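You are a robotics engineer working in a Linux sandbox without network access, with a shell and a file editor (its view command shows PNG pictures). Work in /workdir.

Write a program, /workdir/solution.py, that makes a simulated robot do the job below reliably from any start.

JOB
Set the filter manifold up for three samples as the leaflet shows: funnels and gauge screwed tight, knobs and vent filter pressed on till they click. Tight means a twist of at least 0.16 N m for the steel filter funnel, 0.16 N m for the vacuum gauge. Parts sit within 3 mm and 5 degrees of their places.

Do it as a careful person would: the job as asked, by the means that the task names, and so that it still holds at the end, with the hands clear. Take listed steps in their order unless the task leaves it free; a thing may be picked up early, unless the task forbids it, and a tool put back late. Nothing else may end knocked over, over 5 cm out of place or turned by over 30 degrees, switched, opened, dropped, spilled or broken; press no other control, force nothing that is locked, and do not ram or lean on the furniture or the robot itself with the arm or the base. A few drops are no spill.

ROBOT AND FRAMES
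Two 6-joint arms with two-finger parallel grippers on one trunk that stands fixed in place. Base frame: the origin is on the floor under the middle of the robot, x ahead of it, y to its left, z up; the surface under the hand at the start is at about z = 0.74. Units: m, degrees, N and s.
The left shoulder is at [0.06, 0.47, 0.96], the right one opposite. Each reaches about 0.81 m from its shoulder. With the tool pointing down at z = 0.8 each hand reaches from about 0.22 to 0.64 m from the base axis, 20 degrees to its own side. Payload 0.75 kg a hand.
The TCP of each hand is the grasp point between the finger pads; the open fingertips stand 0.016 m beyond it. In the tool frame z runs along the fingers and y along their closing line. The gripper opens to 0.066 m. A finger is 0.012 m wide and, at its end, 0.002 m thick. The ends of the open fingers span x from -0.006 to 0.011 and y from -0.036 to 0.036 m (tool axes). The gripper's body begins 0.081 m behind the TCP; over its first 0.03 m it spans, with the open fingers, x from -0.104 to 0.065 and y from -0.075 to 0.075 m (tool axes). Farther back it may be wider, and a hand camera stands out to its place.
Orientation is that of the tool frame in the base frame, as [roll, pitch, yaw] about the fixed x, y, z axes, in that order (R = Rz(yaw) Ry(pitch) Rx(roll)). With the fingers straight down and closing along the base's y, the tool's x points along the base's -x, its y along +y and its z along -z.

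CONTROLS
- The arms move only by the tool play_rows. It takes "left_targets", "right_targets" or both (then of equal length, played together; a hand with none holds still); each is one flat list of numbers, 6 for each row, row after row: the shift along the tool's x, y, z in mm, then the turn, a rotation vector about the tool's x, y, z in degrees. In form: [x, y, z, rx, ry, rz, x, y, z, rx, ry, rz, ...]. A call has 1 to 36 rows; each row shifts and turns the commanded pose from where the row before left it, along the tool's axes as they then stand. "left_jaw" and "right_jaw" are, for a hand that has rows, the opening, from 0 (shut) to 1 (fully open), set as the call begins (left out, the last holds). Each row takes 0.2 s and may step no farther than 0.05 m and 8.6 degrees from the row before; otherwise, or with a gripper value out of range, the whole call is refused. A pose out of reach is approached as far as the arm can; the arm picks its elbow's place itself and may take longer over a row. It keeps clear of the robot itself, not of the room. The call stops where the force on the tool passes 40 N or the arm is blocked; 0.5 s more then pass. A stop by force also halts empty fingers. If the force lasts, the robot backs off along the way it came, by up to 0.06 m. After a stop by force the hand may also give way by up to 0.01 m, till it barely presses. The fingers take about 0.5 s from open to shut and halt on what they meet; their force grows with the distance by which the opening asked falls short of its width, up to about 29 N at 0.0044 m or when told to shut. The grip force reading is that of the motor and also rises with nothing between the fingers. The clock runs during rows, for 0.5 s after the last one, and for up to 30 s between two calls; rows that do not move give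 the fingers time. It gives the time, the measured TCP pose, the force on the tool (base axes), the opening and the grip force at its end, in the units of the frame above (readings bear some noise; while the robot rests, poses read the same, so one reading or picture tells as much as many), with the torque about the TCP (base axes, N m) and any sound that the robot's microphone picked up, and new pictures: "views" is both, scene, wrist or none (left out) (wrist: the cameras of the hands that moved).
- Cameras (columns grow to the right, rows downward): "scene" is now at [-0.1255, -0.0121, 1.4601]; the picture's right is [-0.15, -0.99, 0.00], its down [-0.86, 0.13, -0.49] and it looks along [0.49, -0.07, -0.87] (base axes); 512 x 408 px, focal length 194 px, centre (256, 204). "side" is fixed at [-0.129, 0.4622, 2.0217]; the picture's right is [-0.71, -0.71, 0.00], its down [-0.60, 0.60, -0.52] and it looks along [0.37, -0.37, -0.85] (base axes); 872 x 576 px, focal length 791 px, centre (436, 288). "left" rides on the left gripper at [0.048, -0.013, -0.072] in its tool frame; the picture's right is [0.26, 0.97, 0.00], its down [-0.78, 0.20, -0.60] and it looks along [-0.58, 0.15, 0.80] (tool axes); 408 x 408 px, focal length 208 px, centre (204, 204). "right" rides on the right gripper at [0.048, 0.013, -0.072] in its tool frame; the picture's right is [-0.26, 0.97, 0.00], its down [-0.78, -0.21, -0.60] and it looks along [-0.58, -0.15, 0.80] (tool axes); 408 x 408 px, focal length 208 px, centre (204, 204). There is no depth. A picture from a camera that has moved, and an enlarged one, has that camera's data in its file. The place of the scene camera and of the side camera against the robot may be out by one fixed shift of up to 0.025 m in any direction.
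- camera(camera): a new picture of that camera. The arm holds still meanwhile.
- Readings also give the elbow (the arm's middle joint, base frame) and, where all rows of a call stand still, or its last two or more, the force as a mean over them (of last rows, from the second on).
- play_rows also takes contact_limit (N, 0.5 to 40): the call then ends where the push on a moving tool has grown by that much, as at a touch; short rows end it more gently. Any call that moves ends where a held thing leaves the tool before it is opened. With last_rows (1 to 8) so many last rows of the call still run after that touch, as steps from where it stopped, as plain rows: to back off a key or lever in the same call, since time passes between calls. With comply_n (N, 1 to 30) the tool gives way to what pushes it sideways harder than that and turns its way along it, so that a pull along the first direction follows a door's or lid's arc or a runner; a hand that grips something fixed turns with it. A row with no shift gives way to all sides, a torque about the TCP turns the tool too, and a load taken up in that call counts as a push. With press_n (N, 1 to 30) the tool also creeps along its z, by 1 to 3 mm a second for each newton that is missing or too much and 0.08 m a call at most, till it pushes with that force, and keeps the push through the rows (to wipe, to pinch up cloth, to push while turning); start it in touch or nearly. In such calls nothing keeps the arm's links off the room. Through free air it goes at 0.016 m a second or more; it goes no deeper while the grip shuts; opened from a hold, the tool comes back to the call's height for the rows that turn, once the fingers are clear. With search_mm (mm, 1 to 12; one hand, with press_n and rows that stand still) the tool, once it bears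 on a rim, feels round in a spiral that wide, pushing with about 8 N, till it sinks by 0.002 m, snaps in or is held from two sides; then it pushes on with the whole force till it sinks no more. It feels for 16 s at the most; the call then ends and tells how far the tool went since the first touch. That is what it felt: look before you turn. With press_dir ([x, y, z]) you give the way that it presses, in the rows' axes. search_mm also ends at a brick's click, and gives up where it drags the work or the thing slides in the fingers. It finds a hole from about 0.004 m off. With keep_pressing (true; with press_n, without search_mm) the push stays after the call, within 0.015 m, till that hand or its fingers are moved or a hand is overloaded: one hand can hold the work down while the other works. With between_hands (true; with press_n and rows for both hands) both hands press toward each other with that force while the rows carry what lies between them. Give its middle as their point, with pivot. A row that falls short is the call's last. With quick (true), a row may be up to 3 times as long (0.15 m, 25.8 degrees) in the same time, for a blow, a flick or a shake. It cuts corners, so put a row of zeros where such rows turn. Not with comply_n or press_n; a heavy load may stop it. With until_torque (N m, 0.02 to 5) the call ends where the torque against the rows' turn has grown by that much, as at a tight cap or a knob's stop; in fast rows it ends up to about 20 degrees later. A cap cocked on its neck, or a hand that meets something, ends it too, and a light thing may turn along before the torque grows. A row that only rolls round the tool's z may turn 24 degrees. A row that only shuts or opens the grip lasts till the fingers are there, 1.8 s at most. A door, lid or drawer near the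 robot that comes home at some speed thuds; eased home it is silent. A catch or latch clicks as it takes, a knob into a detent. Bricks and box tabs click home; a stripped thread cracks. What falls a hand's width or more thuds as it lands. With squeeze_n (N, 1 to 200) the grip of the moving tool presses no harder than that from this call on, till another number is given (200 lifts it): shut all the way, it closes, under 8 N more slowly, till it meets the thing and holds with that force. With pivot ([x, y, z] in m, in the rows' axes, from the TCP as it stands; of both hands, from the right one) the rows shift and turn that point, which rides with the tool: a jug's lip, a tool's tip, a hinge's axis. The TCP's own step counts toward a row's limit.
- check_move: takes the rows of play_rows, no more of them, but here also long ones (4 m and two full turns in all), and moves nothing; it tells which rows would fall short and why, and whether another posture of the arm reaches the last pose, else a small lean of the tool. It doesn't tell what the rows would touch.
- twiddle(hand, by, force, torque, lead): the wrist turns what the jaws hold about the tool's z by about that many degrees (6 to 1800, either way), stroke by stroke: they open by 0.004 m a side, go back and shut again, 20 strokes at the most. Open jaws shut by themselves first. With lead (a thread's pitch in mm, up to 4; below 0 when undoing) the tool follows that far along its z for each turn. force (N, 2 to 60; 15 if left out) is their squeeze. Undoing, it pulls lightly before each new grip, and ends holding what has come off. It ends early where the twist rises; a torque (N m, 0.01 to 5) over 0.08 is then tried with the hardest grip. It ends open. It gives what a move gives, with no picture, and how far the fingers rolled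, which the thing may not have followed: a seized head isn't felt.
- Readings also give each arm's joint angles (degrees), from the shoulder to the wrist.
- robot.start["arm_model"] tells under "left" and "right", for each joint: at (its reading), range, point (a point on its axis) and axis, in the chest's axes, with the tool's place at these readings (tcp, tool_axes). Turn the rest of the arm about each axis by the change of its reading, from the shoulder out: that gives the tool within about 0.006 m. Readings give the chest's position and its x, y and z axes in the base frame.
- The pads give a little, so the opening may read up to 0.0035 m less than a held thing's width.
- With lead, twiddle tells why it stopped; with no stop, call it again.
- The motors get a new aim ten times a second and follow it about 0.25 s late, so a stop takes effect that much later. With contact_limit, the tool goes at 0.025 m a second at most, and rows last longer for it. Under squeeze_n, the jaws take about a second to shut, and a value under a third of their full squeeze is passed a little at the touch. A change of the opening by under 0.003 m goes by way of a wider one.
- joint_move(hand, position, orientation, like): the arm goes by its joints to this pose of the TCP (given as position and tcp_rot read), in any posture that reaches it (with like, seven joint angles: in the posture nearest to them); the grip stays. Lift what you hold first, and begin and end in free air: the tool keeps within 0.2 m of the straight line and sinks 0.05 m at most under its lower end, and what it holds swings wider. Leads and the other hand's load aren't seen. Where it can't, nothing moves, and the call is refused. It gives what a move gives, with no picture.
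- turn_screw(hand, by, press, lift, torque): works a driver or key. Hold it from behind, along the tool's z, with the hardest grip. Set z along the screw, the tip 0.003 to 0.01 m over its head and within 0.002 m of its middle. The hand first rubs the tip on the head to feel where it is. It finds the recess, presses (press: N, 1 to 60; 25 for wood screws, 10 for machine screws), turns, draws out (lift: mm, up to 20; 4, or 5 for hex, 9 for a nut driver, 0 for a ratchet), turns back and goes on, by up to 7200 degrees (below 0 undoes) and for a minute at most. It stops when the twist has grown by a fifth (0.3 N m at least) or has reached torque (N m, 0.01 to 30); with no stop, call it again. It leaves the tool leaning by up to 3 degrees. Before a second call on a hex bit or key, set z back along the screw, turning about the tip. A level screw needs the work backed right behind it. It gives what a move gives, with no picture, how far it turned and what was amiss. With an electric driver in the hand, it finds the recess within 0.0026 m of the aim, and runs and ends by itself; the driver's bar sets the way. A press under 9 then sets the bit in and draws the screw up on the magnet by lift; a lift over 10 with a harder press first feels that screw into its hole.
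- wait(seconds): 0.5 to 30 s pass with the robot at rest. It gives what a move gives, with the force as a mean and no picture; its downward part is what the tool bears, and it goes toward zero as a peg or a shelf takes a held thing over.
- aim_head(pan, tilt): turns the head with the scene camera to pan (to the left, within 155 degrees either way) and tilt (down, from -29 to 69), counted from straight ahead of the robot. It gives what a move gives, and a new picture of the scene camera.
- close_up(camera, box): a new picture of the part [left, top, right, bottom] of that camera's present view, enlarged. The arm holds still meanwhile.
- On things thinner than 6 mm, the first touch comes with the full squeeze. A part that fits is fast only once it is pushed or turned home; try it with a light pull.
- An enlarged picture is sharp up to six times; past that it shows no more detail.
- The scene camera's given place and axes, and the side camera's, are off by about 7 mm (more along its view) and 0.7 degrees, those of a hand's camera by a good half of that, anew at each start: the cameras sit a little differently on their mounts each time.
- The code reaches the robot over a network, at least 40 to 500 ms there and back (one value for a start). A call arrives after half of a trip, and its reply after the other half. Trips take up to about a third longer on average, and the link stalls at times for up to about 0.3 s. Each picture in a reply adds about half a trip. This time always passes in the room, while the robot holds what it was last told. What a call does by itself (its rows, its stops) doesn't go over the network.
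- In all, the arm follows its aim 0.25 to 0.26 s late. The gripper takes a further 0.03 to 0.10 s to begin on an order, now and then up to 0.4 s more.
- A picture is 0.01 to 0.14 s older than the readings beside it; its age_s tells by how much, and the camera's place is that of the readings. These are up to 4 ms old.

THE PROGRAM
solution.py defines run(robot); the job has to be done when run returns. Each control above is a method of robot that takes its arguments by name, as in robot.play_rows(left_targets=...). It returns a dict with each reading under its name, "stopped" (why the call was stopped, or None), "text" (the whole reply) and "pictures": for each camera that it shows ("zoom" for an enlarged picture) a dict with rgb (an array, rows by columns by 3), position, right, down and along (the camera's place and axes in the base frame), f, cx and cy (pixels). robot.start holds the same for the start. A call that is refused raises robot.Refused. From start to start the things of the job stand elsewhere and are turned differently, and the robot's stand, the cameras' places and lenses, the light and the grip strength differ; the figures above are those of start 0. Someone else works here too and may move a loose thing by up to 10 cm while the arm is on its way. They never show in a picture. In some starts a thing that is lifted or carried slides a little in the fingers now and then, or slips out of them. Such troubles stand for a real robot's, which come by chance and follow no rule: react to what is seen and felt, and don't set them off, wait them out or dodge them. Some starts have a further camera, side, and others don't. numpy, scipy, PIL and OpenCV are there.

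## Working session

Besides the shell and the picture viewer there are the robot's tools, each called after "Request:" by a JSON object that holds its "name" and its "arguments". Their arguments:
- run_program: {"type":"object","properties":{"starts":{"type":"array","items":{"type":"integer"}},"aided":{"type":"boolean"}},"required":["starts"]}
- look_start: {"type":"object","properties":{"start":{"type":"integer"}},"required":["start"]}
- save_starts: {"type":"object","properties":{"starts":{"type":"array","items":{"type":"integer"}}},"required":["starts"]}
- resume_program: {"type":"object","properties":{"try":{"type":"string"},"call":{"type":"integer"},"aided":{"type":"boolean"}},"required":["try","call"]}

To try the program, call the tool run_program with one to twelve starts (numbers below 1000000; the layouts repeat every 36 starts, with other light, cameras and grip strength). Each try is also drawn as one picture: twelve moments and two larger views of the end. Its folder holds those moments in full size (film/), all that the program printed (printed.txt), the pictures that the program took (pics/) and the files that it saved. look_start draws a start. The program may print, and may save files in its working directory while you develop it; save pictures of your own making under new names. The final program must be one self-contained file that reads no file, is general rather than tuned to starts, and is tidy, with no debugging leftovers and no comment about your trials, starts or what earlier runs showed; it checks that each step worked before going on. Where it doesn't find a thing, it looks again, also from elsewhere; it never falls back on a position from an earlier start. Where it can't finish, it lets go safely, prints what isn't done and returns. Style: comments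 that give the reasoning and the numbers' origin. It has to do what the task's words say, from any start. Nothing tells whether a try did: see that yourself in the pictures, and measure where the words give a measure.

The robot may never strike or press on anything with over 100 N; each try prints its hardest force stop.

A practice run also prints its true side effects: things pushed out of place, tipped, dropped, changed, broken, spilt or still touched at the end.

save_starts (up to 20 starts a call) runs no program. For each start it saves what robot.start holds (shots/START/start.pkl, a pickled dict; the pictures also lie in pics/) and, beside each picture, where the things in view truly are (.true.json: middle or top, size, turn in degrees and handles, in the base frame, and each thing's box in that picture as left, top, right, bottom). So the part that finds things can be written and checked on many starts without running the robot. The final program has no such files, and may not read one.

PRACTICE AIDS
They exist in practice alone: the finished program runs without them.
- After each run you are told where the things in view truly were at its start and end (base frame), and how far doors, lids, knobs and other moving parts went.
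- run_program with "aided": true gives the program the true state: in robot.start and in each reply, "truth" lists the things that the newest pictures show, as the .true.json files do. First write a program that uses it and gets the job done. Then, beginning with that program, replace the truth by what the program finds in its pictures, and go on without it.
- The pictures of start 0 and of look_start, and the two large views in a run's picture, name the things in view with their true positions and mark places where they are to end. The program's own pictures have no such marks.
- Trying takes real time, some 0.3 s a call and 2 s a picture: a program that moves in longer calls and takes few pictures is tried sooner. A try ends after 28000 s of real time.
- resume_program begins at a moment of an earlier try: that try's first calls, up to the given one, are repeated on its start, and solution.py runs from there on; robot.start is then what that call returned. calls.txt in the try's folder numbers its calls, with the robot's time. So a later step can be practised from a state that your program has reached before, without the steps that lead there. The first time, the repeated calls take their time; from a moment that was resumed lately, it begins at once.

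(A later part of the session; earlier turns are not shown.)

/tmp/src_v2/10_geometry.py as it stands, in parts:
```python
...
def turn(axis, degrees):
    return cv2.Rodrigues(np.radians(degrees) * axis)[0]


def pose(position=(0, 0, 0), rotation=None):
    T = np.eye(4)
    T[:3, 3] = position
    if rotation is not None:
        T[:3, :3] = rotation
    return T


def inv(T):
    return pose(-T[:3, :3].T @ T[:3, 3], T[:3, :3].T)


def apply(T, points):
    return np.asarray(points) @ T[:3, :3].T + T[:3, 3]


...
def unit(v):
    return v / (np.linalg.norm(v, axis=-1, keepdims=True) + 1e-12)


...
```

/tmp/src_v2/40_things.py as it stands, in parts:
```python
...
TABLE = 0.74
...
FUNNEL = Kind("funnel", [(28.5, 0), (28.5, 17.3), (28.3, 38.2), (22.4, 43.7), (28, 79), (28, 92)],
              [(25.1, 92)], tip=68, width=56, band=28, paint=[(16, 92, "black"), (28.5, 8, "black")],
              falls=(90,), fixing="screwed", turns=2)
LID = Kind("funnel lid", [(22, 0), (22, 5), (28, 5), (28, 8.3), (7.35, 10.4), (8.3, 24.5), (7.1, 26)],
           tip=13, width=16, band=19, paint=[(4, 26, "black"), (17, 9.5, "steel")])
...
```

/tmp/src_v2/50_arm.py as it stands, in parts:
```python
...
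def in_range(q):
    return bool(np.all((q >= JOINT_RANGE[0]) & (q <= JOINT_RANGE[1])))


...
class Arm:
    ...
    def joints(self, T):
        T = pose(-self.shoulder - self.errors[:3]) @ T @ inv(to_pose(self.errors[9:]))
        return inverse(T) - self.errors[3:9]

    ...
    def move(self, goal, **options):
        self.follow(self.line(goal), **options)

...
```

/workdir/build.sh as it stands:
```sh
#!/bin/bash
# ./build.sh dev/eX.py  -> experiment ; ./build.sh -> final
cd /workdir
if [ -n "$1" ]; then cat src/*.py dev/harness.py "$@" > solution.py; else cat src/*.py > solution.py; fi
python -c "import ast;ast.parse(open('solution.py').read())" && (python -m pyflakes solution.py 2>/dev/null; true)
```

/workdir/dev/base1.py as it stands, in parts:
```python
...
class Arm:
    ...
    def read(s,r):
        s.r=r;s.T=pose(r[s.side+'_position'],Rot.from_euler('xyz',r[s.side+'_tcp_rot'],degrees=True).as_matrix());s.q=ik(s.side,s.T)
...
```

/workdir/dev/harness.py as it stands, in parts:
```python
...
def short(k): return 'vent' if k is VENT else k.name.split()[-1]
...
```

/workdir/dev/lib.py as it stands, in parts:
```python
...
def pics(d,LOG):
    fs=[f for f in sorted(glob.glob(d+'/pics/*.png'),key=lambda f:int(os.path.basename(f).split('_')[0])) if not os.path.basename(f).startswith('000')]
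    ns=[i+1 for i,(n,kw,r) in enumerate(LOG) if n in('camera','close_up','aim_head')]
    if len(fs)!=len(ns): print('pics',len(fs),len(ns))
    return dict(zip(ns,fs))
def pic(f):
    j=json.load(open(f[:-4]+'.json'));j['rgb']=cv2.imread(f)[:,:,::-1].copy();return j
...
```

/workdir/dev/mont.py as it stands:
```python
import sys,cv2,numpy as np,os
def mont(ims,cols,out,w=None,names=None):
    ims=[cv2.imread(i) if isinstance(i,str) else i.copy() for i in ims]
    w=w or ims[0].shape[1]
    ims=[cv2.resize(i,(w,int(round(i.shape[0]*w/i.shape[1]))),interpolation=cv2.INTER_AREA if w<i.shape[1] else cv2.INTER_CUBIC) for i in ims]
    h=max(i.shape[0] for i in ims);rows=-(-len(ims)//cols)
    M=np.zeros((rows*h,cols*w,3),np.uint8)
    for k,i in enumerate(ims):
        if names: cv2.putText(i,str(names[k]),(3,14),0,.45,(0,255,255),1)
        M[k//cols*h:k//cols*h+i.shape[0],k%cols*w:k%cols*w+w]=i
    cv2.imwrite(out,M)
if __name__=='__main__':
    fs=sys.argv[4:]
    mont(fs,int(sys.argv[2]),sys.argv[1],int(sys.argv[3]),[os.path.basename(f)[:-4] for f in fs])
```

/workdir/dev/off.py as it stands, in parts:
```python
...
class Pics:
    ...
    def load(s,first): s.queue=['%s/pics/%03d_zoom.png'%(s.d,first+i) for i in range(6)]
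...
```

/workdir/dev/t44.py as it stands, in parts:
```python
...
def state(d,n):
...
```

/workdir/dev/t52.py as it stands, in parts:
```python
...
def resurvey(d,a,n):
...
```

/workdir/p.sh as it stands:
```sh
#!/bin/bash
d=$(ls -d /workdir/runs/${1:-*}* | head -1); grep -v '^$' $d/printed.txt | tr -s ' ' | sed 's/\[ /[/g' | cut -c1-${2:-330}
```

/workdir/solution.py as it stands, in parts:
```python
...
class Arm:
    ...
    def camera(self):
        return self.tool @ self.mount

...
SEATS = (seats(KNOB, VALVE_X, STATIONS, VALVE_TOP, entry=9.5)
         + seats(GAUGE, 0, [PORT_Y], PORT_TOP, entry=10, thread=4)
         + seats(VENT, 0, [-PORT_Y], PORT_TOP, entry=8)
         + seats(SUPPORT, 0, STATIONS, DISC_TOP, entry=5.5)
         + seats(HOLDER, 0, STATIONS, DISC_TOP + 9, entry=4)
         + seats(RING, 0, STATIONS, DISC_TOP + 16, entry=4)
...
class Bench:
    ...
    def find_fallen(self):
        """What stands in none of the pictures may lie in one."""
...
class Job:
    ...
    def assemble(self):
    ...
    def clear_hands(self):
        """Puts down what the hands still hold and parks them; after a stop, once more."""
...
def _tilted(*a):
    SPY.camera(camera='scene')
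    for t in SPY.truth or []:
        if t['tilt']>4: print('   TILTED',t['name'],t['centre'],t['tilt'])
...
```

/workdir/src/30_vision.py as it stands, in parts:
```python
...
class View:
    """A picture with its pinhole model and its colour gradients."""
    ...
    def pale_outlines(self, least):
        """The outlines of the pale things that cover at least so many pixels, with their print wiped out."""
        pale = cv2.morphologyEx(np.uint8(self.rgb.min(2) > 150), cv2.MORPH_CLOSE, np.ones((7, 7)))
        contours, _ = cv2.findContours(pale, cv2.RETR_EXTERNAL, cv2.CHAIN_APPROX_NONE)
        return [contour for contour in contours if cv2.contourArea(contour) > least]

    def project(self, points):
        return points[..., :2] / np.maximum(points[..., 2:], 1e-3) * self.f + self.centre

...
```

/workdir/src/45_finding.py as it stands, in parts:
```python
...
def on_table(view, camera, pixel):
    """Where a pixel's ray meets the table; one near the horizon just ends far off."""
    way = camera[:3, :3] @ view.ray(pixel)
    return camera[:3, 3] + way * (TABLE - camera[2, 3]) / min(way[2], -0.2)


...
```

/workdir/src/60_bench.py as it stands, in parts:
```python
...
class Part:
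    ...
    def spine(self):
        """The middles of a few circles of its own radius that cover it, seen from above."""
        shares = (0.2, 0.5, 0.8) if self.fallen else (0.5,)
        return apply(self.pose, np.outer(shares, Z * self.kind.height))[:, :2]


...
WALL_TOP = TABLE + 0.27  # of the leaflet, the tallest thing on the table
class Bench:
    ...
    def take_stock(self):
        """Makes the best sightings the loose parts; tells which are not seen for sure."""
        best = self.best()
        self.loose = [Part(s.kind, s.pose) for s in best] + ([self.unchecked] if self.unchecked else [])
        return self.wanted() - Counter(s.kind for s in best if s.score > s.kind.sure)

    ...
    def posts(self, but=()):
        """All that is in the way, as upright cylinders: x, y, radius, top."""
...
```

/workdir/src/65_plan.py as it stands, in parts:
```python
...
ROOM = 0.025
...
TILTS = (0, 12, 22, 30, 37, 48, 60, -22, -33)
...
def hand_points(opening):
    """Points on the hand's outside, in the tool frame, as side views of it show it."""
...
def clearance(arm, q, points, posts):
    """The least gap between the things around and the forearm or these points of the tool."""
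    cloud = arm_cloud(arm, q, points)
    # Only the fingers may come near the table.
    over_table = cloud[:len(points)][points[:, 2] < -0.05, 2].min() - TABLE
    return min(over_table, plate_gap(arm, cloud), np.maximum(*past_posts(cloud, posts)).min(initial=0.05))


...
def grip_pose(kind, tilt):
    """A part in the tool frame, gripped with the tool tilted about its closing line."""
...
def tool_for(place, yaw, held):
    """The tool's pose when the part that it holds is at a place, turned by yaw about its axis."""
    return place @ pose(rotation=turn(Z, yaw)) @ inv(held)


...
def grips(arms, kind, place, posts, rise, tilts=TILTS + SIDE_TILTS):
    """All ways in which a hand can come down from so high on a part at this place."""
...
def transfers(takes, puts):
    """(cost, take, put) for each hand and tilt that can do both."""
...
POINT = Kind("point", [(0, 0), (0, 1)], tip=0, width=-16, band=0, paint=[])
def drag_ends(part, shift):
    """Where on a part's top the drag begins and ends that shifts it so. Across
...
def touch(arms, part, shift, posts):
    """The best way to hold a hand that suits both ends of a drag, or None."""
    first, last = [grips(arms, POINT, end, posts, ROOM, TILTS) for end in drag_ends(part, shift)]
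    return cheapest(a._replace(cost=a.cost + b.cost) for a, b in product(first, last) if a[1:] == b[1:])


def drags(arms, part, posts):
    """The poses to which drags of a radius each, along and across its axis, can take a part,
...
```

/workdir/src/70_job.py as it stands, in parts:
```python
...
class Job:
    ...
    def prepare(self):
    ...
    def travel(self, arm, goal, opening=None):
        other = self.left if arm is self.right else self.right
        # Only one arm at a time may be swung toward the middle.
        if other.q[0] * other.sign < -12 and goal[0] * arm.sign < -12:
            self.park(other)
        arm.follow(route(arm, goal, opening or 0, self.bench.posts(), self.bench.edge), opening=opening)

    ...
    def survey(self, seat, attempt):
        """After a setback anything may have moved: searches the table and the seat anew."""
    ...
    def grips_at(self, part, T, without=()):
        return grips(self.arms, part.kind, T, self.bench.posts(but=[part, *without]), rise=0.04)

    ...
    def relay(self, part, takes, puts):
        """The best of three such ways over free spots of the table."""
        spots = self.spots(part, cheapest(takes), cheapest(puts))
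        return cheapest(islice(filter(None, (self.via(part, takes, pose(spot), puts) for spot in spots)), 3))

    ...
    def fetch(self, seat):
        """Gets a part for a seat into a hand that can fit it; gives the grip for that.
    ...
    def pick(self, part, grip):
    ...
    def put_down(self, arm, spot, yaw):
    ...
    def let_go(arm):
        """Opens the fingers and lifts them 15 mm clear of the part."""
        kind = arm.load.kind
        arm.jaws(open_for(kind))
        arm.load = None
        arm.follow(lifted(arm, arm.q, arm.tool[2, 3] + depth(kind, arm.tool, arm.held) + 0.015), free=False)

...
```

```bash
cd /workdir; cat > res2.sh <<'EOF'
#!/bin/bash
# ./res2.sh FILLED [UPTO] -> solution.py that goes on from a state with so many seats filled
cat > /tmp/e_res.py <<PY
def experiment(robot):
    robot.start=dict(robot.wait(seconds=0.5));robot.start['pictures']={s:robot.camera(camera=s)['pictures'][s] for s in('left','right')}
    job=Job(robot);n=$1;job.bench.filled=list(SEATS[:n])
    prep=job.prepare
    job.prepare=lambda:(prep(),job.bench.find_fallen())
    old=job.install
    job.install=lambda seat:old(seat) if any(seat is s for s in SEATS[n:${2:-20}]) else None
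    try: job.assemble();print('DONE')
    finally: job.clear_hands();_tilted()
PY
./build.sh /tmp/e_res.py
EOF
chmod +x res2.sh; ./res2.sh 16 17
```

```text
(no output)
```

Request:
{"name": "resume_program", "arguments": {"try": "036_start1031", "call": 564}}

```text
start 1031: the program ran to its end; ended at 2414 s after 275 calls; force stops 0; side effects: none; picture: runs/038_start1031/film.png
truly, at the start (base frame, m): steel filter support middle [0.521, 0.147, 0.746], turned -162.0 degrees; green membrane holder middle [0.342, 0.042, 0.745], turned -48.0 degrees; red seal ring middle [0.396, -0.498, 0.745], turned 127.0 degrees; funnel lid middle [0.52, -0.603, 0.753], turned 23.0 degrees; steel filter support middle [0.367, 0.337, 0.746], turned -160.0 degrees; green membrane holder middle [0.472, 0.072, 0.745], turned 97.0 degrees; red seal ring middle [0.326, -0.731, 0.745], turned -121.0 degrees; funnel lid middle [0.625, -0.331, 0.753], turned 9.0 degrees; steel filter support middle [0.63, 0.175, 0.746], turned 150.0 degrees; green membrane holder middle [0.521, 0.224, 0.745], turned 53.0 degrees; red seal ring middle [0.691, -0.431, 0.745], turned -177.0 degrees; funnel lid middle [0.621, -0.583, 0.753], turned -41.0 degrees; steel filter funnel middle [0.626, 0.292, 0.786], turned -48.0 degrees; yellow valve knob middle [0.32, -0.578, 0.749], turned -90.0 degrees; steel filter funnel middle [0.335, -0.114, 0.786], turned 102.0 degrees; yellow valve knob middle [0.371, -0.272, 0.749], turned -84.0 degrees
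truly, at the end (base frame, m): steel filter support middle [0.485, -0.2, 0.813], turned -162.0 degrees; green membrane holder middle [0.485, -0.105, 0.821], turned -153.0 degrees; red seal ring middle [0.485, -0.105, 0.828], turned -172.0 degrees; funnel lid middle [0.52, -0.603, 0.753], turned 23.0 degrees; steel filter support middle [0.485, -0.105, 0.813], turned -114.0 degrees; green membrane holder middle [0.485, -0.295, 0.821], turned 71.0 degrees; red seal ring middle [0.486, -0.2, 0.828], turned -76.0 degrees; funnel lid middle [0.625, -0.331, 0.753], turned 9.0 degrees; steel filter support middle [0.485, -0.295, 0.813], turned 16.0 degrees; green membrane holder middle [0.485, -0.2, 0.821], turned -112.0 degrees; red seal ring middle [0.485, -0.296, 0.828], turned -117.0 degrees; funnel lid middle [0.621, -0.583, 0.753], turned -41.0 degrees; steel filter funnel middle [0.485, -0.2, 0.844], turned -109.0 degrees; yellow valve knob middle [0.429, -0.105, 0.789], turned 104.0 degrees; steel filter funnel middle [0.485, -0.105, 0.844], turned 29.0 degrees; yellow valve knob middle [0.429, -0.295, 0.789], turned -68.0 degrees
```

```bash
cd /workdir; ls runs | tail -3; ./p.sh 038 200 | grep -v missing | head -40
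```

```text
036_start1030
036_start1031
038_start1031
 #14 fit find_camera sh 0.93 n 464 sur 2.6 [7.3 -4.1 -6.2 0.1 -0. -0.1]
 #14 fit find_camera sh 0.93 n 464 sur 1.0 [2.7 -2.9 0.2 0.1 -0. -0. ]
 #14 fit find_camera sh 0.93 n 466 sur 1.8 [-1.9 -1.7 6.6 0.1 -0. -0. ]
 #14 fit find_camera sh 0.93 n 468 sur 3.6 [-6.5 -0.5 13. 0.1 -0. -0. ]
 #14 fit find_camera sh 0.81 n 403 sur 2.7 [7.3 -4.1 -6.3 0.2 0. -0. ]
 #14 fit find_camera sh 0.80 n 404 sur 1.1 [2.7 -2.9 0.1 0.2 0. -0. ]
 #14 fit find_camera sh 0.81 n 405 sur 1.8 [-1.9 -1.7 6.5 0.2 0. -0. ]
 #14 fit find_camera sh 0.80 n 404 sur 3.7 [-6.5 -0.5 12.9 0.2 0. -0. ]
 #14 fit sight_manifold sh 0.69 n 727 sur 1.2 [-0.4 -3.6 -3.9 1.2 -1.5 0.5]
 #17 fit find_camera sh 0.87 n 453 sur 2.9 [2.8 0.6 -10.4 -0.1 -0.4 -0. ]
 #17 fit find_camera sh 0.87 n 454 sur 1.6 [-1.8 -0.6 -4. -0.1 -0.3 -0. ]
 #17 fit find_camera sh 0.87 n 453 sur 2.1 [-6.4 -1.8 2.4 -0.1 -0.3 -0. ]
 #17 fit find_camera sh 0.87 n 454 sur 3.8 [-11. -3.1 8.8 -0.1 -0.3 -0. ]
 #17 fit find_camera sh 0.75 n 389 sur 3.0 [2.8 0.5 -10.3 -0.2 -0.4 -0.1]
 #17 fit find_camera sh 0.75 n 391 sur 1.7 [-1.8 -0.7 -3.9 -0.2 -0.4 -0.1]
 #17 fit find_camera sh 0.75 n 391 sur 2.2 [-6.4 -1.9 2.5 -0.2 -0.4 -0.1]
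 #17 fit find_camera sh 0.66 n 337 sur 5.0 [-8.7 0.1 2. 0.1 -0.4 1.3]
 #17 fit sight_manifold sh 0.61 n 814 sur 1.2 [-6. -18.7 -2.7 -2.2 -0.5 -1. ]
Setback: no funnel is in sight and in reach.
#33 t=1482 CLEAR []
 #43 fit sight_manifold sh 0.61 n 497 sur 0.3 [0.5 0.2 -0.5 -0. -0. -0. ]
 #43 fit inspect funnel sh 0.20 n 45 sur 3.8 [5.3 2.1 0.7 -0.1 1.1 -0.1]
 #43 fit perched funnel sh 0.16 n 37 sur 2.1 [2.1 5.5 -0.3 2.5 3.1 0.4]
Setback: no funnel is in sight and in reach.
#59 t=1580 CLEAR []
 #69 fit sight_manifold sh 0.61 n 493 sur 0.2 [0.1 0.6 0.1 0. 0. 0. ]
 #69 fit inspect funnel sh 0.19 n 44 sur 4.1 [0.1 5.9 0.3 -2.3 -1.4 0.2]
 #69 fit perched funnel sh 0.39 n 70 sur 3.6 [0.7 5.6 0.2 7.4 -13.6 -1.4]
Setback: no funnel is in sight and in reach.
#85 t=1676 CLEAR []
 #95 fit sight_manifold sh 0.58 n 469 sur 0.4 [-0.4 -0.2 -0.2 -0. 0.1 0.1]
 #95 fit inspect funnel sh 0.19 n 35 sur 3.6 [4.3 2.9 -0.1 0.6 -1.6 0.3]
 #95 fit perched funnel sh 0.32 n 45 sur 2.9 [-1.3 4.9 -3. 5.9 -8.6 -1.8]
Setback: no funnel is in sight and in reach.
#111 t=1774 CLEAR []
 #121 fit sight_manifold sh 0.60 n 486 sur 0.2 [0.1 -0.5 -0. -0. -0. 0. ]
 #121 fit inspect funnel sh 0.16 n 38 sur 4.2 [5.1 2.4 0.8 -2.5 2.1 -0.3]
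 #121 fit perched funnel sh 0.38 n 50 sur 3.3 [-0.4 5.5 -4.5 6.3 -9.4 0.4]
Setback: no funnel is in sight and in reach.
#137 t=1873 CLEAR []
```

```bash
cd /workdir; ./p.sh 038 200 | grep -E "missing|real|TILT" | sed -n '1,14p;$p' | tr '\n' ';'; echo; cd dev; cat > t89.py <<'EOF'
from t52 import *
d='/workdir/runs/038_start1031'
for n in (33,59):
    job,LOG=state(d,n);b=job.bench
    print(n,b.manifold[:3,3],[(short(p.kind),(apply(p.pose,p.kind.middle)*1e3).round(),p.pose[:3,2].round(2)) for p in b.loose if p.kind is FUNNEL],[a.errors[:9].round(3) for a in job.arms])
P=pics(d,LOG);print([(k,os.path.basename(P[k])) for k in sorted(P)[:10]])
mont([P[k] for k in sorted(P)[6:9]],3,'/tmp/a.png',420)
EOF
python t89.py; ls -la --time-style=full-iso ../runs/038_start1031 | head -8
```

```text
#12 missing ['funnel'];#17 missing ['funnel'];#19 missing ['funnel'];#21 missing ['funnel'];#23 missing ['funnel'];#26 missing ['funnel'];#28 missing ['funnel'];#31 missing ['funnel'];#33 missing ['funnel'];#33 missing ['funnel'];#41 missing ['funnel', 'lid'];#43 missing ['funnel', 'lid'];#45 missing ['funnel', 'lid'];#47 missing ['funnel'];real 1569 cpu 1097 robot 2413.5 calls 275;
33 [ 0.4941 -0.1912  0.74  ] [('funnel', array([653., -34., 769.]), array([ 0.48, -0.88, -0.02]))] [array([ 0.012,  0.011,  0.   ,  0.222, -0.066, -0.023, -1.906,  0.16 ,  0.963]), array([ 0.01 ,  0.002, -0.   ,  0.082,  0.034, -0.121,  2.275, -0.595, -1.75 ])]
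59 [ 0.4944 -0.1909  0.74  ] [('funnel', array([654., -33., 769.]), array([ 0.48, -0.88, -0.02]))] [array([ 0.012,  0.011,  0.   ,  0.222, -0.066, -0.023, -1.906,  0.16 ,  0.963]), array([ 0.01 ,  0.002, -0.   ,  0.06 , -0.036, -0.138,  2.301, -0.505, -1.791])]
[(2, '620_left.png'), (3, '621_right.png'), (6, '624_scene.png'), (7, '625_zoom.png'), (8, '626_zoom.png'), (9, '627_zoom.png'), (10, '628_zoom.png'), (11, '629_zoom.png'), (12, '630_zoom.png'), (14, '632_left.png')]
total 3976
drwxr-xr-x   4 agent agent    4096 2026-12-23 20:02:14.792695198 +0000 .
drwxr-xr-x 223 agent agent   12288 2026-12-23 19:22:07.848803291 +0000 ..
-rw-r--r--   1 agent agent   18043 1970-01-01 00:00:00.000000000 +0000 calls.txt
-rw-r--r--   1 agent agent  205960 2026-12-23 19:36:21.379984355 +0000 f0014.jpg
-rw-r--r--   1 agent agent  210268 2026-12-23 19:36:48.413543032 +0000 f0017.jpg
-rw-r--r--   1 agent agent  158933 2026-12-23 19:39:00.689820037 +0000 f0043.jpg
-rw-r--r--   1 agent agent  161749 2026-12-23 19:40:57.073822647 +0000 f0069.jpg
```

View /tmp/a.png

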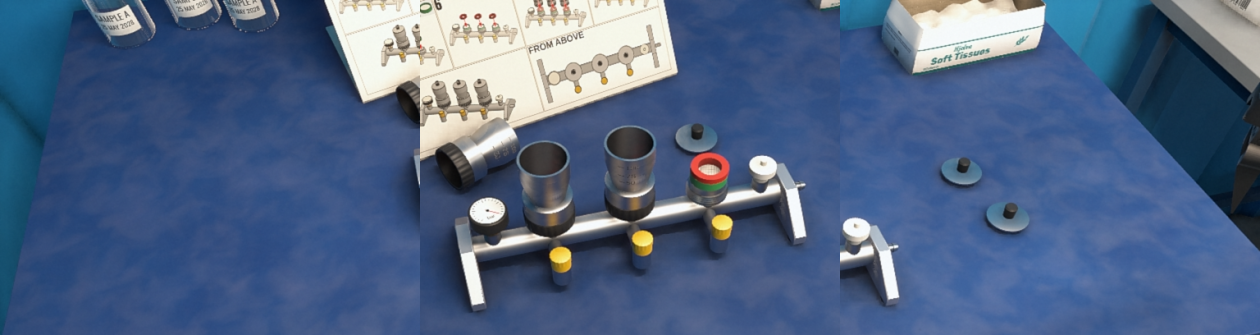

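```bash
cd /workdir/dev; cat > t89.py <<'EOF'
from t52 import *
d='/workdir/runs/038_start1031'
job,LOG=state(d,59);b=job.bench;p=[p for p in b.loose if p.kind is FUNNEL][0]
for name,w in (('walls of the resumed run',b.walls),('walls from the start',pickle.load(open('/tmp/c1031.pkl','rb'))['walls'])):
    b.walls=w;print(name,'nearest',cdist(p.spine(),w).min(1))
    seen=set()
    for T,g,shift in islice(drags(job.arms,p,b.posts(but=[p])),12):
        print('  ',((T-p.pose)[:2,3]*1e3).round(),(shift*1e3).round(),g.arm.side,g.tilt,g.yaw,round(g.cost,1),len(job.grips_at(p,T)))
job,m=resurvey('031_start92',830,855);b=job.bench;p=[p for p in b.loose if p.kind is LID][0]
print('92',b.manifold[:2,3],p.pose[:3,3],cdist(p.spine(),b.walls).min())
print(len(grips(job.arms,POINT,drag_ends(p,np.zeros(3))[0],b.posts(but=[p]),ROOM,TILTS)))
EOF
time python t89.py
```

```text
walls of the resumed run nearest [0.0314 0.0211 0.022 ]
walls from the start nearest [0.0602 0.0564 0.0465]
   [-14.  25.] [-14.  25.   0.] right 48 60 19.5 0
   [ 14. -25.] [ 14. -25.   0.] right 48 60 14.1 0
   [-27.  50.] [-14.  25.   0.] right 48 60 19.5 1
   [-39.  11.] [-14.  25.   0.] right 48 60 19.5 0
   [-11. -39.] [ 14. -25.   0.] right 48 60 14.1 0
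   [-41.  75.] [-14.  25.   0.] right 48 60 19.5 2
   [-25. -14.] [-14.  25.   0.] right 48 60 19.5 0
   [-36. -52.] [ 14. -25.   0.] right 48 60 14.1 0
   [  2. -64.] [ 14. -25.   0.] right 48 60 14.1 0
   [-55. 100.] [-14.  25.   0.] right 48 60 19.5 4
   [-16.  89.] [-14.  25.   0.] right 48 60 19.5 2
   [-50. -27.] [-14.  25.   0.] right 48 60 19.5 0
92 [ 0.4531 -0.1106] [ 0.6129 -0.229   0.745 ] 0.036950924093746965
0
real	1m54.088s
user	1m53.608s
sys	0m0.292s
```

```bash
cd /workdir/dev; cat > t90.py <<'EOF'
from lib import *
for d in sorted(glob.glob('/workdir/runs/036_*'))[:8]:
    v=View(pic(d+'/pics/003_scene.png'))
    cs=[c for c in v.pale_outlines(3000) if 150<c[:,0,0].mean()<350 and c[:,0,1].mean()<200]
    if not cs: continue
    q=cv2.approxPolyDP(cv2.convexHull(cs[0]),6,True)[:,0]
    if len(q)!=4: continue
    q=q[np.argsort(q[:,1])];top=q[:2][np.argsort(q[:2,0])];bot=q[2:][np.argsort(q[2:,0])]
    a,b=[on_table(v,v.told,p) for p in bot];n=np.cross(Z,unit(b-a))
    best=min((norm(v.project(apply(inv(v.told),np.array([a,b])+L*(Z*np.cos(np.radians(t))+n*np.sin(np.radians(t)))))-top),t,L) for t in range(0,45) for L in np.arange(.15,.35,.004))
    print(d[-4:],np.round(best,2),n.round(2))
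EOF
python t90.py
```

```text
Traceback (most recent call last):
  File "/workdir/dev/t90.py", line 3, in <module>
    v=View(pic(d+'/pics/003_scene.png'))
           ~~~^^^^^^^^^^^^^^^^^^^^^^^^^
  File "/workdir/dev/lib.py", line 28, in pic
    j=json.load(open(f[:-4]+'.json'));j['rgb']=cv2.imread(f)[:,:,::-1].copy();return j
                ~~~~^^^^^^^^^^^^^^^^
FileNotFoundError: [Errno 2] No such file or directory: '/workdir/runs/036_start1022/pics/003_scene.json'
```

```bash
cd /workdir/dev; cat > t90.py <<'EOF'
from lib import *
for d in sorted(glob.glob('/workdir/runs/036_*')):
    v=View(pic(sorted(glob.glob(d+'/pics/00[1-9]_scene.png'))[0]))
    pale=cv2.morphologyEx(np.uint8(v.rgb.min(2)>150),cv2.MORPH_CLOSE,np.ones((3,3)))
    cs=[c for c in cv2.findContours(pale,0,1)[0] if cv2.contourArea(c)>2000 and 150<c[:,0,0].mean()<350 and c[:,0,1].mean()<200]
    if not cs: print('none');continue
    q=cv2.approxPolyDP(cv2.convexHull(cs[0]),6,True)[:,0]
    if len(q)!=4: print(len(q));continue
    q=q[np.argsort(q[:,1])];top=q[:2][np.argsort(q[:2,0])];bot=q[2:][np.argsort(q[2:,0])]
    a,b=[on_table(v,v.told,p) for p in bot];n=np.cross(Z,unit(b-a))
    best=min((norm(v.project(apply(inv(v.told),np.array([a,b])+L*(Z*np.cos(np.radians(t))+n*np.sin(np.radians(t)))))-top),t,L) for t in range(0,45) for L in np.arange(.15,.35,.004))
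    print(d[-4:],np.round(best,2),n.round(2))
EOF
python t90.py
```

```text
1020 [ 0.38 28.    0.3 ] [ 1.   -0.03  0.  ]
5
1022 [ 1.02 31.    0.3 ] [ 1.   -0.02  0.  ]
1023 [ 0.95 31.    0.31] [ 0.99 -0.17  0.  ]
1024 [ 1.05 28.    0.31] [ 0.99  0.17 -0.  ]
1025 [ 2.94 36.    0.3 ] [ 1.   -0.04  0.  ]
1026 [ 1.34 29.    0.31] [ 1.    0.01 -0.  ]
1027 [ 0.33 30.    0.3 ] [ 0.95 -0.31  0.  ]
5
1029 [ 0.34 32.    0.3 ] [ 0.98 -0.22  0.  ]
1030 [ 0.79 29.    0.31] [ 1.    0.09 -0.  ]
5
```

```bash
cd /workdir; python - <<'EOF'
def sub(f,a,b,n=1):
    s=open(f).read();assert s.count(a)==n,(f,a,s.count(a));open(f,'w').write(s.replace(a,b))
sub('src/65_plan.py','''    """The best way to hold a hand that suits both ends of a drag, or None."""
''','''    """The best way to hold a hand that suits both ends of a drag, or None."""
    # The leaflet leans back by 30 degrees, which leaves 25 mm more room over a lying funnel.
    posts = posts + np.outer(posts[:, 3] == WALL_TOP, (0.025, 0, 0, 0))
''')
EOF
cat > dev/e15.py <<'EOF'
# topple a funnel toward the leaflet, then get it back
import copy
def experiment(robot):
    rng=np.random.default_rng(int(abs(robot.start['left_position'][0]*1e4+robot.start['right_position'][1]*1e7)))
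    job=Job(robot);b=job.bench;job.sweep=lambda aside=0:b.take_stock();job.prepare();seat=SEATS[15]
    w=b.walls[(abs(b.walls[:,1]-b.manifold[1,3])<.28)&(b.walls[:,0]<.78)]
    def choose():
        for k in range(150):
            part=rng.choice([p for p in b.loose if p.kind is FUNNEL]);posts=b.posts(but=[part])
            spot=np.r_[w[rng.integers(len(w))]-(rng.uniform(.06,.11),0),TABLE]
            if (norm(posts[:,:2]-spot[:2],axis=1)-posts[:,2]).min()<.045: continue
            takes=job.grips_at(part,part.pose);puts=job.grips_at(part,pose(spot+Z*.02))
            if not(takes and puts): continue
            if not transfers(takes,puts):
                r=job.relay(part,takes,puts)
                if not r: continue
                job.pick(part,r[1]);job.put_down(r[1].arm,r[3],r[2].yaw);takes=job.grips_at(part,part.pose)
            for _,take,put in sorted(transfers(takes,puts),key=lambda t:t[0]):
                for j in range(12):
                    R=turn(turn(Z,rng.uniform(-85,85))@Y,24);T=pose(spot+Z*.028,R)
                    q=take.arm.joints(tool_for(T,put.yaw,grip_pose(FUNNEL,take.tilt)))
                    if in_range(q) and clearance(take.arm,q,hand_points(.066),posts)>0: return part,take,put,spot,T
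    c=choose()
    if not c: print('NO SETUP');return
    part,take,put,spot,T=c;arm=take.arm
    rest=[p.pose[:3,3] for p in b.loose if p.kind is FUNNEL and p is not part];OTHER=copy.copy(FUNNEL)
    job.pick(part,take);job.travel(arm,arm.joints(tool_for(pose(spot+Z*.03),put.yaw,arm.held)));arm.move(tool_for(T,put.yaw,arm.held));job.let_go(arm)
    print('#%d TOPPLED'%SPY.n)
    for attempt in range(4):
        job.clear_hands()
        try:
            job.survey(seat,attempt)
            for p in b.loose:
                if p.kind is FUNNEL and not p.fallen and min(norm(p.pose[:3,3]-r) for r in rest)<.11 and sum(q.kind is OTHER for q in b.loose)<2: p.kind=OTHER
            job.fetch(seat);print('FETCHED');break
        except (Trouble,robot.Refused) as t: print('Setback:',t)
    job.clear_hands();_tilted()
EOF
./build.sh dev/e15.py
```

```text
(no output)
```

Request:
{"name": "run_program", "arguments": {"starts": [216,219,222,225,227,230,234,239], "aided": true}}

```text
start 216: the program ran to its end; ended at 159 s after 65 calls; force stops 0; side effects: none; picture: runs/039_start216/film.png
truly, at the start (base frame, m): steel filter support middle [0.275, 0.211, 0.746], turned -34.0 degrees; green membrane holder middle [0.662, 0.197, 0.745], turned -72.0 degrees; red seal ring middle [0.367, -0.732, 0.745], turned 32.0 degrees; funnel lid middle [0.607, -0.482, 0.753], turned 47.0 degrees; steel filter support middle [0.481, 0.147, 0.746], turned 177.0 degrees; green membrane holder middle [0.4, 0.077, 0.745], turned 55.0 degrees; red seal ring middle [0.495, -0.544, 0.745], turned -91.0 degrees; funnel lid middle [0.405, -0.517, 0.753], turned -106.0 degrees; steel filter support middle [0.307, 0.084, 0.746], turned 161.0 degrees; green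 membrane holder middle [0.394, 0.323, 0.745], turned -69.0 degrees; red seal ring middle [0.311, -0.456, 0.745], turned -10.0 degrees; funnel lid middle [0.59, -0.621, 0.753], turned 6.0 degrees; steel filter funnel middle [0.572, 0.067, 0.786], turned -180.0 degrees; yellow valve knob middle [0.461, -0.697, 0.749], turned 86.0 degrees; steel filter funnel middle [0.57, -0.108, 0.786], turned -124.0 degrees; yellow valve knob middle [0.332, -0.374, 0.749], turned -93.0 degrees
truly, at the end (base frame, m): steel filter support middle [0.275, 0.211, 0.746], turned -34.0 degrees; green membrane holder middle [0.662, 0.197, 0.745], turned -72.0 degrees; red seal ring middle [0.367, -0.732, 0.745], turned 32.0 degrees; funnel lid middle [0.607, -0.482, 0.753], turned 47.0 degrees; steel filter support middle [0.481, 0.147, 0.746], turned 177.0 degrees; green membrane holder middle [0.4, 0.077, 0.745], turned 55.0 degrees; red seal ring middle [0.495, -0.544, 0.745], turned -91.0 degrees; funnel lid middle [0.405, -0.517, 0.753], turned -106.0 degrees; steel filter support middle [0.307, 0.084, 0.746], turned 161.0 degrees; green membrane holder middle [0.394, 0.323, 0.745], turned -69.0 degrees; red seal ring middle [0.311, -0.456, 0.745], turned -10.0 degrees; funnel lid middle [0.59, -0.621, 0.753], turned 6.0 degrees; steel filter funnel middle [0.392, -0.629, 0.786], turned -89.0 degrees; yellow valve knob middle [0.461, -0.697, 0.749], turned 86.0 degrees; steel filter funnel middle [0.57, -0.108, 0.786], turned -124.0 degrees; yellow valve knob middle [0.332, -0.374, 0.749], turned -93.0 degrees

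start 219: the program ran to its end; ended at 156 s after 58 calls; force stops 0; side effects: none; picture: runs/039_start219/film.png
truly, at the start (base frame, m): steel filter support middle [0.286, -0.119, 0.746], turned -68.0 degrees; green membrane holder middle [0.515, 0.178, 0.745], turned -1.0 degrees; red seal ring middle [0.291, -0.419, 0.745], turned 135.0 degrees; funnel lid middle [0.367, -0.594, 0.753], turned -17.0 degrees; steel filter support middle [0.35, 0.246, 0.746], turned 77.0 degrees; green membrane holder middle [0.312, 0.075, 0.745], turned -122.0 degrees; red seal ring middle [0.563, -0.593, 0.745], turned -139.0 degrees; funnel lid middle [0.562, -0.414, 0.753], turned 170.0 degrees; steel filter support middle [0.395, 0.056, 0.746], turned 20.0 degrees; green membrane holder middle [0.337, 0.333, 0.745], turned 71.0 degrees; red seal ring middle [0.281, -0.505, 0.745], turned 9.0 degrees; funnel lid middle [0.69, -0.496, 0.753], turned 65.0 degrees; steel filter funnel middle [0.567, -0.142, 0.786], turned -47.0 degrees; yellow valve knob middle [0.5, -0.499, 0.749], turned -128.0 degrees; steel filter funnel middle [0.567, 0.054, 0.786], turned -129.0 degrees; yellow valve knob middle [0.403, -0.758, 0.749], turned 103.0 degrees
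truly, at the end (base frame, m): steel filter support middle [0.286, -0.119, 0.746], turned -68.0 degrees; green membrane holder middle [0.515, 0.178, 0.745], turned -1.0 degrees; red seal ring middle [0.291, -0.419, 0.745], turned 135.0 degrees; funnel lid middle [0.367, -0.594, 0.753], turned -17.0 degrees; steel filter support middle [0.35, 0.246, 0.746], turned 77.0 degrees; green membrane holder middle [0.312, 0.075, 0.745], turned -122.0 degrees; red seal ring middle [0.563, -0.593, 0.745], turned -139.0 degrees; funnel lid middle [0.562, -0.414, 0.753], turned 170.0 degrees; steel filter support middle [0.395, 0.056, 0.746], turned 20.0 degrees; green membrane holder middle [0.337, 0.333, 0.745], turned 71.0 degrees; red seal ring middle [0.281, -0.505, 0.745], turned 9.0 degrees; funnel lid middle [0.69, -0.496, 0.753], turned 65.0 degrees; steel filter funnel middle [0.567, -0.142, 0.786], turned -47.0 degrees; yellow valve knob middle [0.5, -0.499, 0.749], turned -128.0 degrees; steel filter funnel middle [0.567, 0.055, 0.786], turned -129.0 degrees; yellow valve knob middle [0.403, -0.758, 0.749], turned 103.0 degrees

start 222: the program ran to its end; ended at 163 s after 50 calls; force stops 0; side effects: none; picture: runs/039_start222/film.png
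truly, at the start (base frame, m): steel filter support middle [0.319, 0.126, 0.746], turned 180.0 degrees; green membrane holder middle [0.249, 0.234, 0.745], turned 124.0 degrees; red seal ring middle [0.293, -0.765, 0.745], turned -141.0 degrees; funnel lid middle [0.503, -0.413, 0.753], turned 106.0 degrees; steel filter support middle [0.326, 0.041, 0.746], turned -58.0 degrees; green membrane holder middle [0.518, 0.057, 0.745], turned -93.0 degrees; red seal ring middle [0.546, -0.541, 0.745], turned 175.0 degrees; funnel lid middle [0.348, -0.681, 0.753], turned 58.0 degrees; steel filter support middle [0.243, 0.126, 0.746], turned 108.0 degrees; green membrane holder middle [0.418, 0.1, 0.745], turned -118.0 degrees; red seal ring middle [0.597, -0.668, 0.745], turned -161.0 degrees; funnel lid middle [0.361, -0.546, 0.753], turned -118.0 degrees; steel filter funnel middle [0.554, -0.043, 0.786], turned -85.0 degrees; yellow valve knob middle [0.191, -0.742, 0.749], turned -70.0 degrees; steel filter funnel middle [0.254, -0.149, 0.786], turned -30.0 degrees; yellow valve knob middle [0.216, -0.569, 0.749], turned 59.0 degrees
truly, at the end (base frame, m): steel filter support middle [0.319, 0.126, 0.746], turned 180.0 degrees; green membrane holder middle [0.249, 0.234, 0.745], turned 124.0 degrees; red seal ring middle [0.293, -0.765, 0.745], turned -141.0 degrees; funnel lid middle [0.503, -0.413, 0.753], turned 106.0 degrees; steel filter support middle [0.326, 0.041, 0.746], turned -58.0 degrees; green membrane holder middle [0.518, 0.057, 0.745], turned -93.0 degrees; red seal ring middle [0.546, -0.541, 0.745], turned 175.0 degrees; funnel lid middle [0.348, -0.681, 0.753], turned 58.0 degrees; steel filter support middle [0.243, 0.126, 0.746], turned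 108.0 degrees; green membrane holder middle [0.418, 0.1, 0.745], turned -118.0 degrees; red seal ring middle [0.597, -0.668, 0.745], turned -161.0 degrees; funnel lid middle [0.361, -0.546, 0.753], turned -118.0 degrees; steel filter funnel middle [0.495, -0.702, 0.786], turned 67.0 degrees; yellow valve knob middle [0.191, -0.742, 0.749], turned -70.0 degrees; steel filter funnel middle [0.254, -0.149, 0.786], turned -30.0 degrees; yellow valve knob middle [0.216, -0.569, 0.749], turned 59.0 degrees

start 225: the program ran to its end; ended at 207 s after 62 calls; force stops 0; side effects: none; picture: runs/039_start225/film.png
truly, at the start (base frame, m): steel filter support middle [0.573, -0.047, 0.746], turned -5.0 degrees; green membrane holder middle [0.279, -0.257, 0.745], turned 146.0 degrees; red seal ring middle [0.423, -0.691, 0.745], turned -63.0 degrees; funnel lid middle [0.566, -0.298, 0.753], turned -34.0 degrees; steel filter support middle [0.336, 0.154, 0.746], turned 72.0 degrees; green membrane holder middle [0.603, 0.089, 0.745], turned 6.0 degrees; red seal ring middle [0.684, -0.637, 0.745], turned 6.0 degrees; funnel lid middle [0.514, -0.543, 0.753], turned 174.0 degrees; steel filter support middle [0.269, 0.133, 0.746], turned -84.0 degrees; green membrane holder middle [0.525, 0.231, 0.745], turned 11.0 degrees; red seal ring middle [0.38, -0.517, 0.745], turned 20.0 degrees; funnel lid middle [0.434, -0.786, 0.753], turned 20.0 degrees; steel filter funnel middle [0.352, 0.038, 0.786], turned -91.0 degrees; yellow valve knob middle [0.269, -0.578, 0.749], turned 27.0 degrees; steel filter funnel middle [0.477, 0.113, 0.786], turned -6.0 degrees; yellow valve knob middle [0.354, -0.705, 0.749], turned 88.0 degrees
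truly, at the end (base frame, m): steel filter support middle [0.573, -0.047, 0.746], turned -5.0 degrees; green membrane holder middle [0.279, -0.257, 0.745], turned 146.0 degrees; red seal ring middle [0.423, -0.691, 0.745], turned -63.0 degrees; funnel lid middle [0.566, -0.298, 0.753], turned -34.0 degrees; steel filter support middle [0.336, 0.154, 0.746], turned 72.0 degrees; green membrane holder middle [0.603, 0.089, 0.745], turned 6.0 degrees; red seal ring middle [0.684, -0.637, 0.745], turned 6.0 degrees; funnel lid middle [0.514, -0.543, 0.753], turned 174.0 degrees; steel filter support middle [0.269, 0.133, 0.746], turned -84.0 degrees; green membrane holder middle [0.525, 0.231, 0.745], turned 11.0 degrees; red seal ring middle [0.38, -0.517, 0.745], turned 20.0 degrees; funnel lid middle [0.434, -0.786, 0.753], turned 20.0 degrees; steel filter funnel middle [0.352, 0.038, 0.786], turned -91.0 degrees; yellow valve knob middle [0.269, -0.578, 0.749], turned 27.0 degrees; steel filter funnel middle [0.477, 0.113, 0.786], turned -6.0 degrees; yellow valve knob middle [0.354, -0.705, 0.749], turned 88.0 degrees

start 227: the program ran to its end; ended at 203 s after 65 calls; force stops 0; side effects: none; picture: runs/039_start227/film.png
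truly, at the start (base frame, m): steel filter support middle [0.349, -0.074, 0.746], turned -22.0 degrees; green membrane holder middle [0.502, 0.129, 0.745], turned 17.0 degrees; red seal ring middle [0.544, -0.549, 0.745], turned -133.0 degrees; funnel lid middle [0.61, -0.378, 0.753], turned 117.0 degrees; steel filter support middle [0.362, 0.061, 0.746], turned -133.0 degrees; green membrane holder middle [0.661, 0.182, 0.745], turned -161.0 degrees; red seal ring middle [0.323, -0.451, 0.745], turned -52.0 degrees; funnel lid middle [0.402, -0.802, 0.753], turned -33.0 degrees; steel filter support middle [0.369, 0.181, 0.746], turned 30.0 degrees; green membrane holder middle [0.62, -0.06, 0.745], turned 118.0 degrees; red seal ring middle [0.337, -0.521, 0.745], turned -5.0 degrees; funnel lid middle [0.426, -0.609, 0.753], turned -113.0 degrees; steel filter funnel middle [0.458, 0.015, 0.786], turned -122.0 degrees; yellow valve knob middle [0.477, -0.758, 0.749], turned -38.0 degrees; steel filter funnel middle [0.588, 0.038, 0.786], turned -151.0 degrees; yellow valve knob middle [0.522, -0.683, 0.749], turned 176.0 degrees
truly, at the end (base frame, m): steel filter support middle [0.349, -0.074, 0.746], turned -22.0 degrees; green membrane holder middle [0.502, 0.129, 0.745], turned 17.0 degrees; red seal ring middle [0.544, -0.549, 0.745], turned -133.0 degrees; funnel lid middle [0.61, -0.378, 0.753], turned 117.0 degrees; steel filter support middle [0.362, 0.061, 0.746], turned -133.0 degrees; green membrane holder middle [0.661, 0.182, 0.745], turned -161.0 degrees; red seal ring middle [0.323, -0.451, 0.745], turned -52.0 degrees; funnel lid middle [0.402, -0.802, 0.753], turned -33.0 degrees; steel filter support middle [0.369, 0.181, 0.746],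 turned 30.0 degrees; green membrane holder middle [0.62, -0.06, 0.745], turned 118.0 degrees; red seal ring middle [0.337, -0.521, 0.745], turned -5.0 degrees; funnel lid middle [0.426, -0.609, 0.753], turned -113.0 degrees; steel filter funnel middle [0.458, 0.015, 0.786], turned -122.0 degrees; yellow valve knob middle [0.477, -0.758, 0.749], turned -38.0 degrees; steel filter funnel middle [0.588, 0.038, 0.786], turned -151.0 degrees; yellow valve knob middle [0.522, -0.683, 0.749], turned 176.0 degrees

start 230: the program ran to its end; ended at 205 s after 82 calls; force stops 0; side effects: none; picture: runs/039_start230/film.png
truly, at the start (base frame, m): steel filter support middle [0.357, 0.067, 0.746], turned 152.0 degrees; green membrane holder middle [0.305, 0.311, 0.745], turned -85.0 degrees; red seal ring middle [0.297, -0.672, 0.745], turned -30.0 degrees; funnel lid middle [0.498, -0.562, 0.753], turned -22.0 degrees; steel filter support middle [0.315, -0.088, 0.746], turned 21.0 degrees; green membrane holder middle [0.581, 0.217, 0.745], turned -23.0 degrees; red seal ring middle [0.417, -0.731, 0.745], turned -122.0 degrees; funnel lid middle [0.559, -0.393, 0.753], turned -57.0 degrees; steel filter support middle [0.368, 0.153, 0.746], turned -154.0 degrees; green membrane holder middle [0.493, 0.231, 0.745], turned -62.0 degrees; red seal ring middle [0.386, -0.616, 0.745], turned -32.0 degrees; funnel lid middle [0.595, -0.602, 0.753], turned -65.0 degrees; steel filter funnel middle [0.465, 0.134, 0.786], turned -115.0 degrees; yellow valve knob middle [0.357, -0.479, 0.749], turned -16.0 degrees; steel filter funnel middle [0.425, 0.328, 0.786], turned -39.0 degrees; yellow valve knob middle [0.329, -0.41, 0.749], turned 164.0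 degrees
truly, at the end (base frame, m): steel filter support middle [0.357, 0.067, 0.746], turned 152.0 degrees; green membrane holder middle [0.305, 0.311, 0.745], turned -85.0 degrees; red seal ring middle [0.297, -0.672, 0.745], turned -30.0 degrees; funnel lid middle [0.498, -0.562, 0.753], turned -22.0 degrees; steel filter support middle [0.315, -0.088, 0.746], turned 21.0 degrees; green membrane holder middle [0.581, 0.217, 0.745], turned -23.0 degrees; red seal ring middle [0.417, -0.731, 0.745], turned -122.0 degrees; funnel lid middle [0.559, -0.393, 0.753], turned -57.0 degrees; steel filter support middle [0.368, 0.153, 0.746], turned -154.0 degrees; green membrane holder middle [0.493, 0.231, 0.745], turned -62.0 degrees; red seal ring middle [0.386, -0.616, 0.745], turned -32.0 degrees; funnel lid middle [0.595, -0.602, 0.753], turned -65.0 degrees; steel filter funnel middle [0.465, 0.134, 0.786], turned -115.0 degrees; yellow valve knob middle [0.357, -0.479, 0.749], turned -16.0 degrees; steel filter funnel middle [0.515, -0.652, 0.786], turned -84.0 degrees; yellow valve knob middle [0.329, -0.41, 0.749], turned 164.0 degrees

start 234: the program ran to its end; ended at 168 s after 63 calls; force stops 0; side effects: none; picture: runs/039_start234/film.png
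truly, at the start (base frame, m): steel filter support middle [0.381, 0.311, 0.746], turned 17.0 degrees; green membrane holder middle [0.384, 0.217, 0.745], turned 117.0 degrees; red seal ring middle [0.602, -0.233, 0.745], turned -162.0 degrees; funnel lid middle [0.464, -0.764, 0.753], turned -169.0 degrees; steel filter support middle [0.264, 0.102, 0.746], turned 161.0 degrees; green membrane holder middle [0.324, -0.017, 0.745], turned -87.0 degrees; red seal ring middle [0.562, -0.326, 0.745], turned -146.0 degrees; funnel lid middle [0.374, -0.645, 0.753], turned 91.0 degrees; steel filter support middle [0.268, 0.191, 0.746], turned -94.0 degrees; green membrane holder middle [0.561, 0.138, 0.745], turned -169.0 degrees; red seal ring middle [0.471, -0.48, 0.745], turned -102.0 degrees; funnel lid middle [0.66, -0.546, 0.753], turned -8.0 degrees; steel filter funnel middle [0.474, 0.158, 0.786], turned 2.0 degrees; yellow valve knob middle [0.464, -0.672, 0.749], turned -97.0 degrees; steel filter funnel middle [0.345, 0.131, 0.786], turned -98.0 degrees; yellow valve knob middle [0.328, -0.247, 0.749], turned 30.0 degrees
truly, at the end (base frame, m): steel filter support middle [0.381, 0.311, 0.746], turned 17.0 degrees; green membrane holder middle [0.384, 0.217, 0.745], turned 117.0 degrees; red seal ring middle [0.602, -0.233, 0.745], turned -162.0 degrees; funnel lid middle [0.464, -0.764, 0.753], turned -169.0 degrees; steel filter support middle [0.264, 0.102, 0.746], turned 161.0 degrees; green membrane holder middle [0.324, -0.017, 0.745], turned -87.0 degrees; red seal ring middle [0.562, -0.326, 0.745], turned -146.0 degrees; funnel lid middle [0.374, -0.645, 0.753], turned 91.0 degrees; steel filter support middle [0.268, 0.191, 0.746], turned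 -94.0 degrees; green membrane holder middle [0.561, 0.138, 0.745], turned -169.0 degrees; red seal ring middle [0.471, -0.48, 0.745], turned -102.0 degrees; funnel lid middle [0.66, -0.546, 0.753], turned -8.0 degrees; steel filter funnel middle [0.474, 0.158, 0.786], turned 2.0 degrees; yellow valve knob middle [0.464, -0.672, 0.749], turned -97.0 degrees; steel filter funnel middle [0.566, -0.495, 0.786], turned 31.0 degrees; yellow valve knob middle [0.328, -0.247, 0.749], turned 30.0 degrees

start 239: the program ran to its end; ended at 158 s after 59 calls; force stops 0; side effects: none; picture: runs/039_start239/film.png
truly, at the start (base frame, m): steel filter support middle [0.521, 0.147, 0.746], turned -162.0 degrees; green membrane holder middle [0.342, 0.043, 0.745], turned -48.0 degrees; red seal ring middle [0.396, -0.498, 0.745], turned 127.0 degrees; funnel lid middle [0.52, -0.603, 0.753], turned 23.0 degrees; steel filter support middle [0.367, 0.338, 0.746], turned -160.0 degrees; green membrane holder middle [0.472, 0.072, 0.745], turned 97.0 degrees; red seal ring middle [0.326, -0.731, 0.745], turned -121.0 degrees; funnel lid middle [0.625, -0.331, 0.753], turned 9.0 degrees; steel filter support middle [0.63, 0.175, 0.746], turned 150.0 degrees; green membrane holder middle [0.521, 0.224, 0.745], turned 53.0 degrees; red seal ring middle [0.691, -0.43, 0.745], turned -177.0 degrees; funnel lid middle [0.621, -0.583, 0.753], turned -41.0 degrees; steel filter funnel middle [0.626, 0.292, 0.786], turned -48.0 degrees; yellow valve knob middle [0.32, -0.578, 0.749], turned -90.0 degrees; steel filter funnel middle [0.335, -0.114, 0.786], turned 102.0 degrees; yellow valve knob middle [0.371, -0.272, 0.749], turned -84.0 degrees
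truly, at the end (base frame, m): steel filter support middle [0.521, 0.147, 0.746], turned -162.0 degrees; green membrane holder middle [0.342, 0.043, 0.745], turned -48.0 degrees; red seal ring middle [0.396, -0.498, 0.745], turned 127.0 degrees; funnel lid middle [0.52, -0.603, 0.753], turned 23.0 degrees; steel filter support middle [0.367, 0.338, 0.746], turned -160.0 degrees; green membrane holder middle [0.472, 0.072, 0.745], turned 97.0 degrees; red seal ring middle [0.326, -0.731, 0.745], turned -121.0 degrees; funnel lid middle [0.625, -0.331, 0.753], turned 9.0 degrees; steel filter support middle [0.63, 0.175, 0.746], turned 150.0 degrees; green membrane holder middle [0.521, 0.224, 0.745], turned 53.0 degrees; red seal ring middle [0.691, -0.43, 0.745], turned -177.0 degrees; funnel lid middle [0.621, -0.583, 0.753], turned -41.0 degrees; steel filter funnel middle [0.626, 0.292, 0.786], turned -48.0 degrees; yellow valve knob middle [0.32, -0.578, 0.749], turned -90.0 degrees; steel filter funnel middle [0.549, -0.491, 0.786], turned 72.0 degrees; yellow valve knob middle [0.371, -0.272, 0.749], turned -84.0 degrees
```

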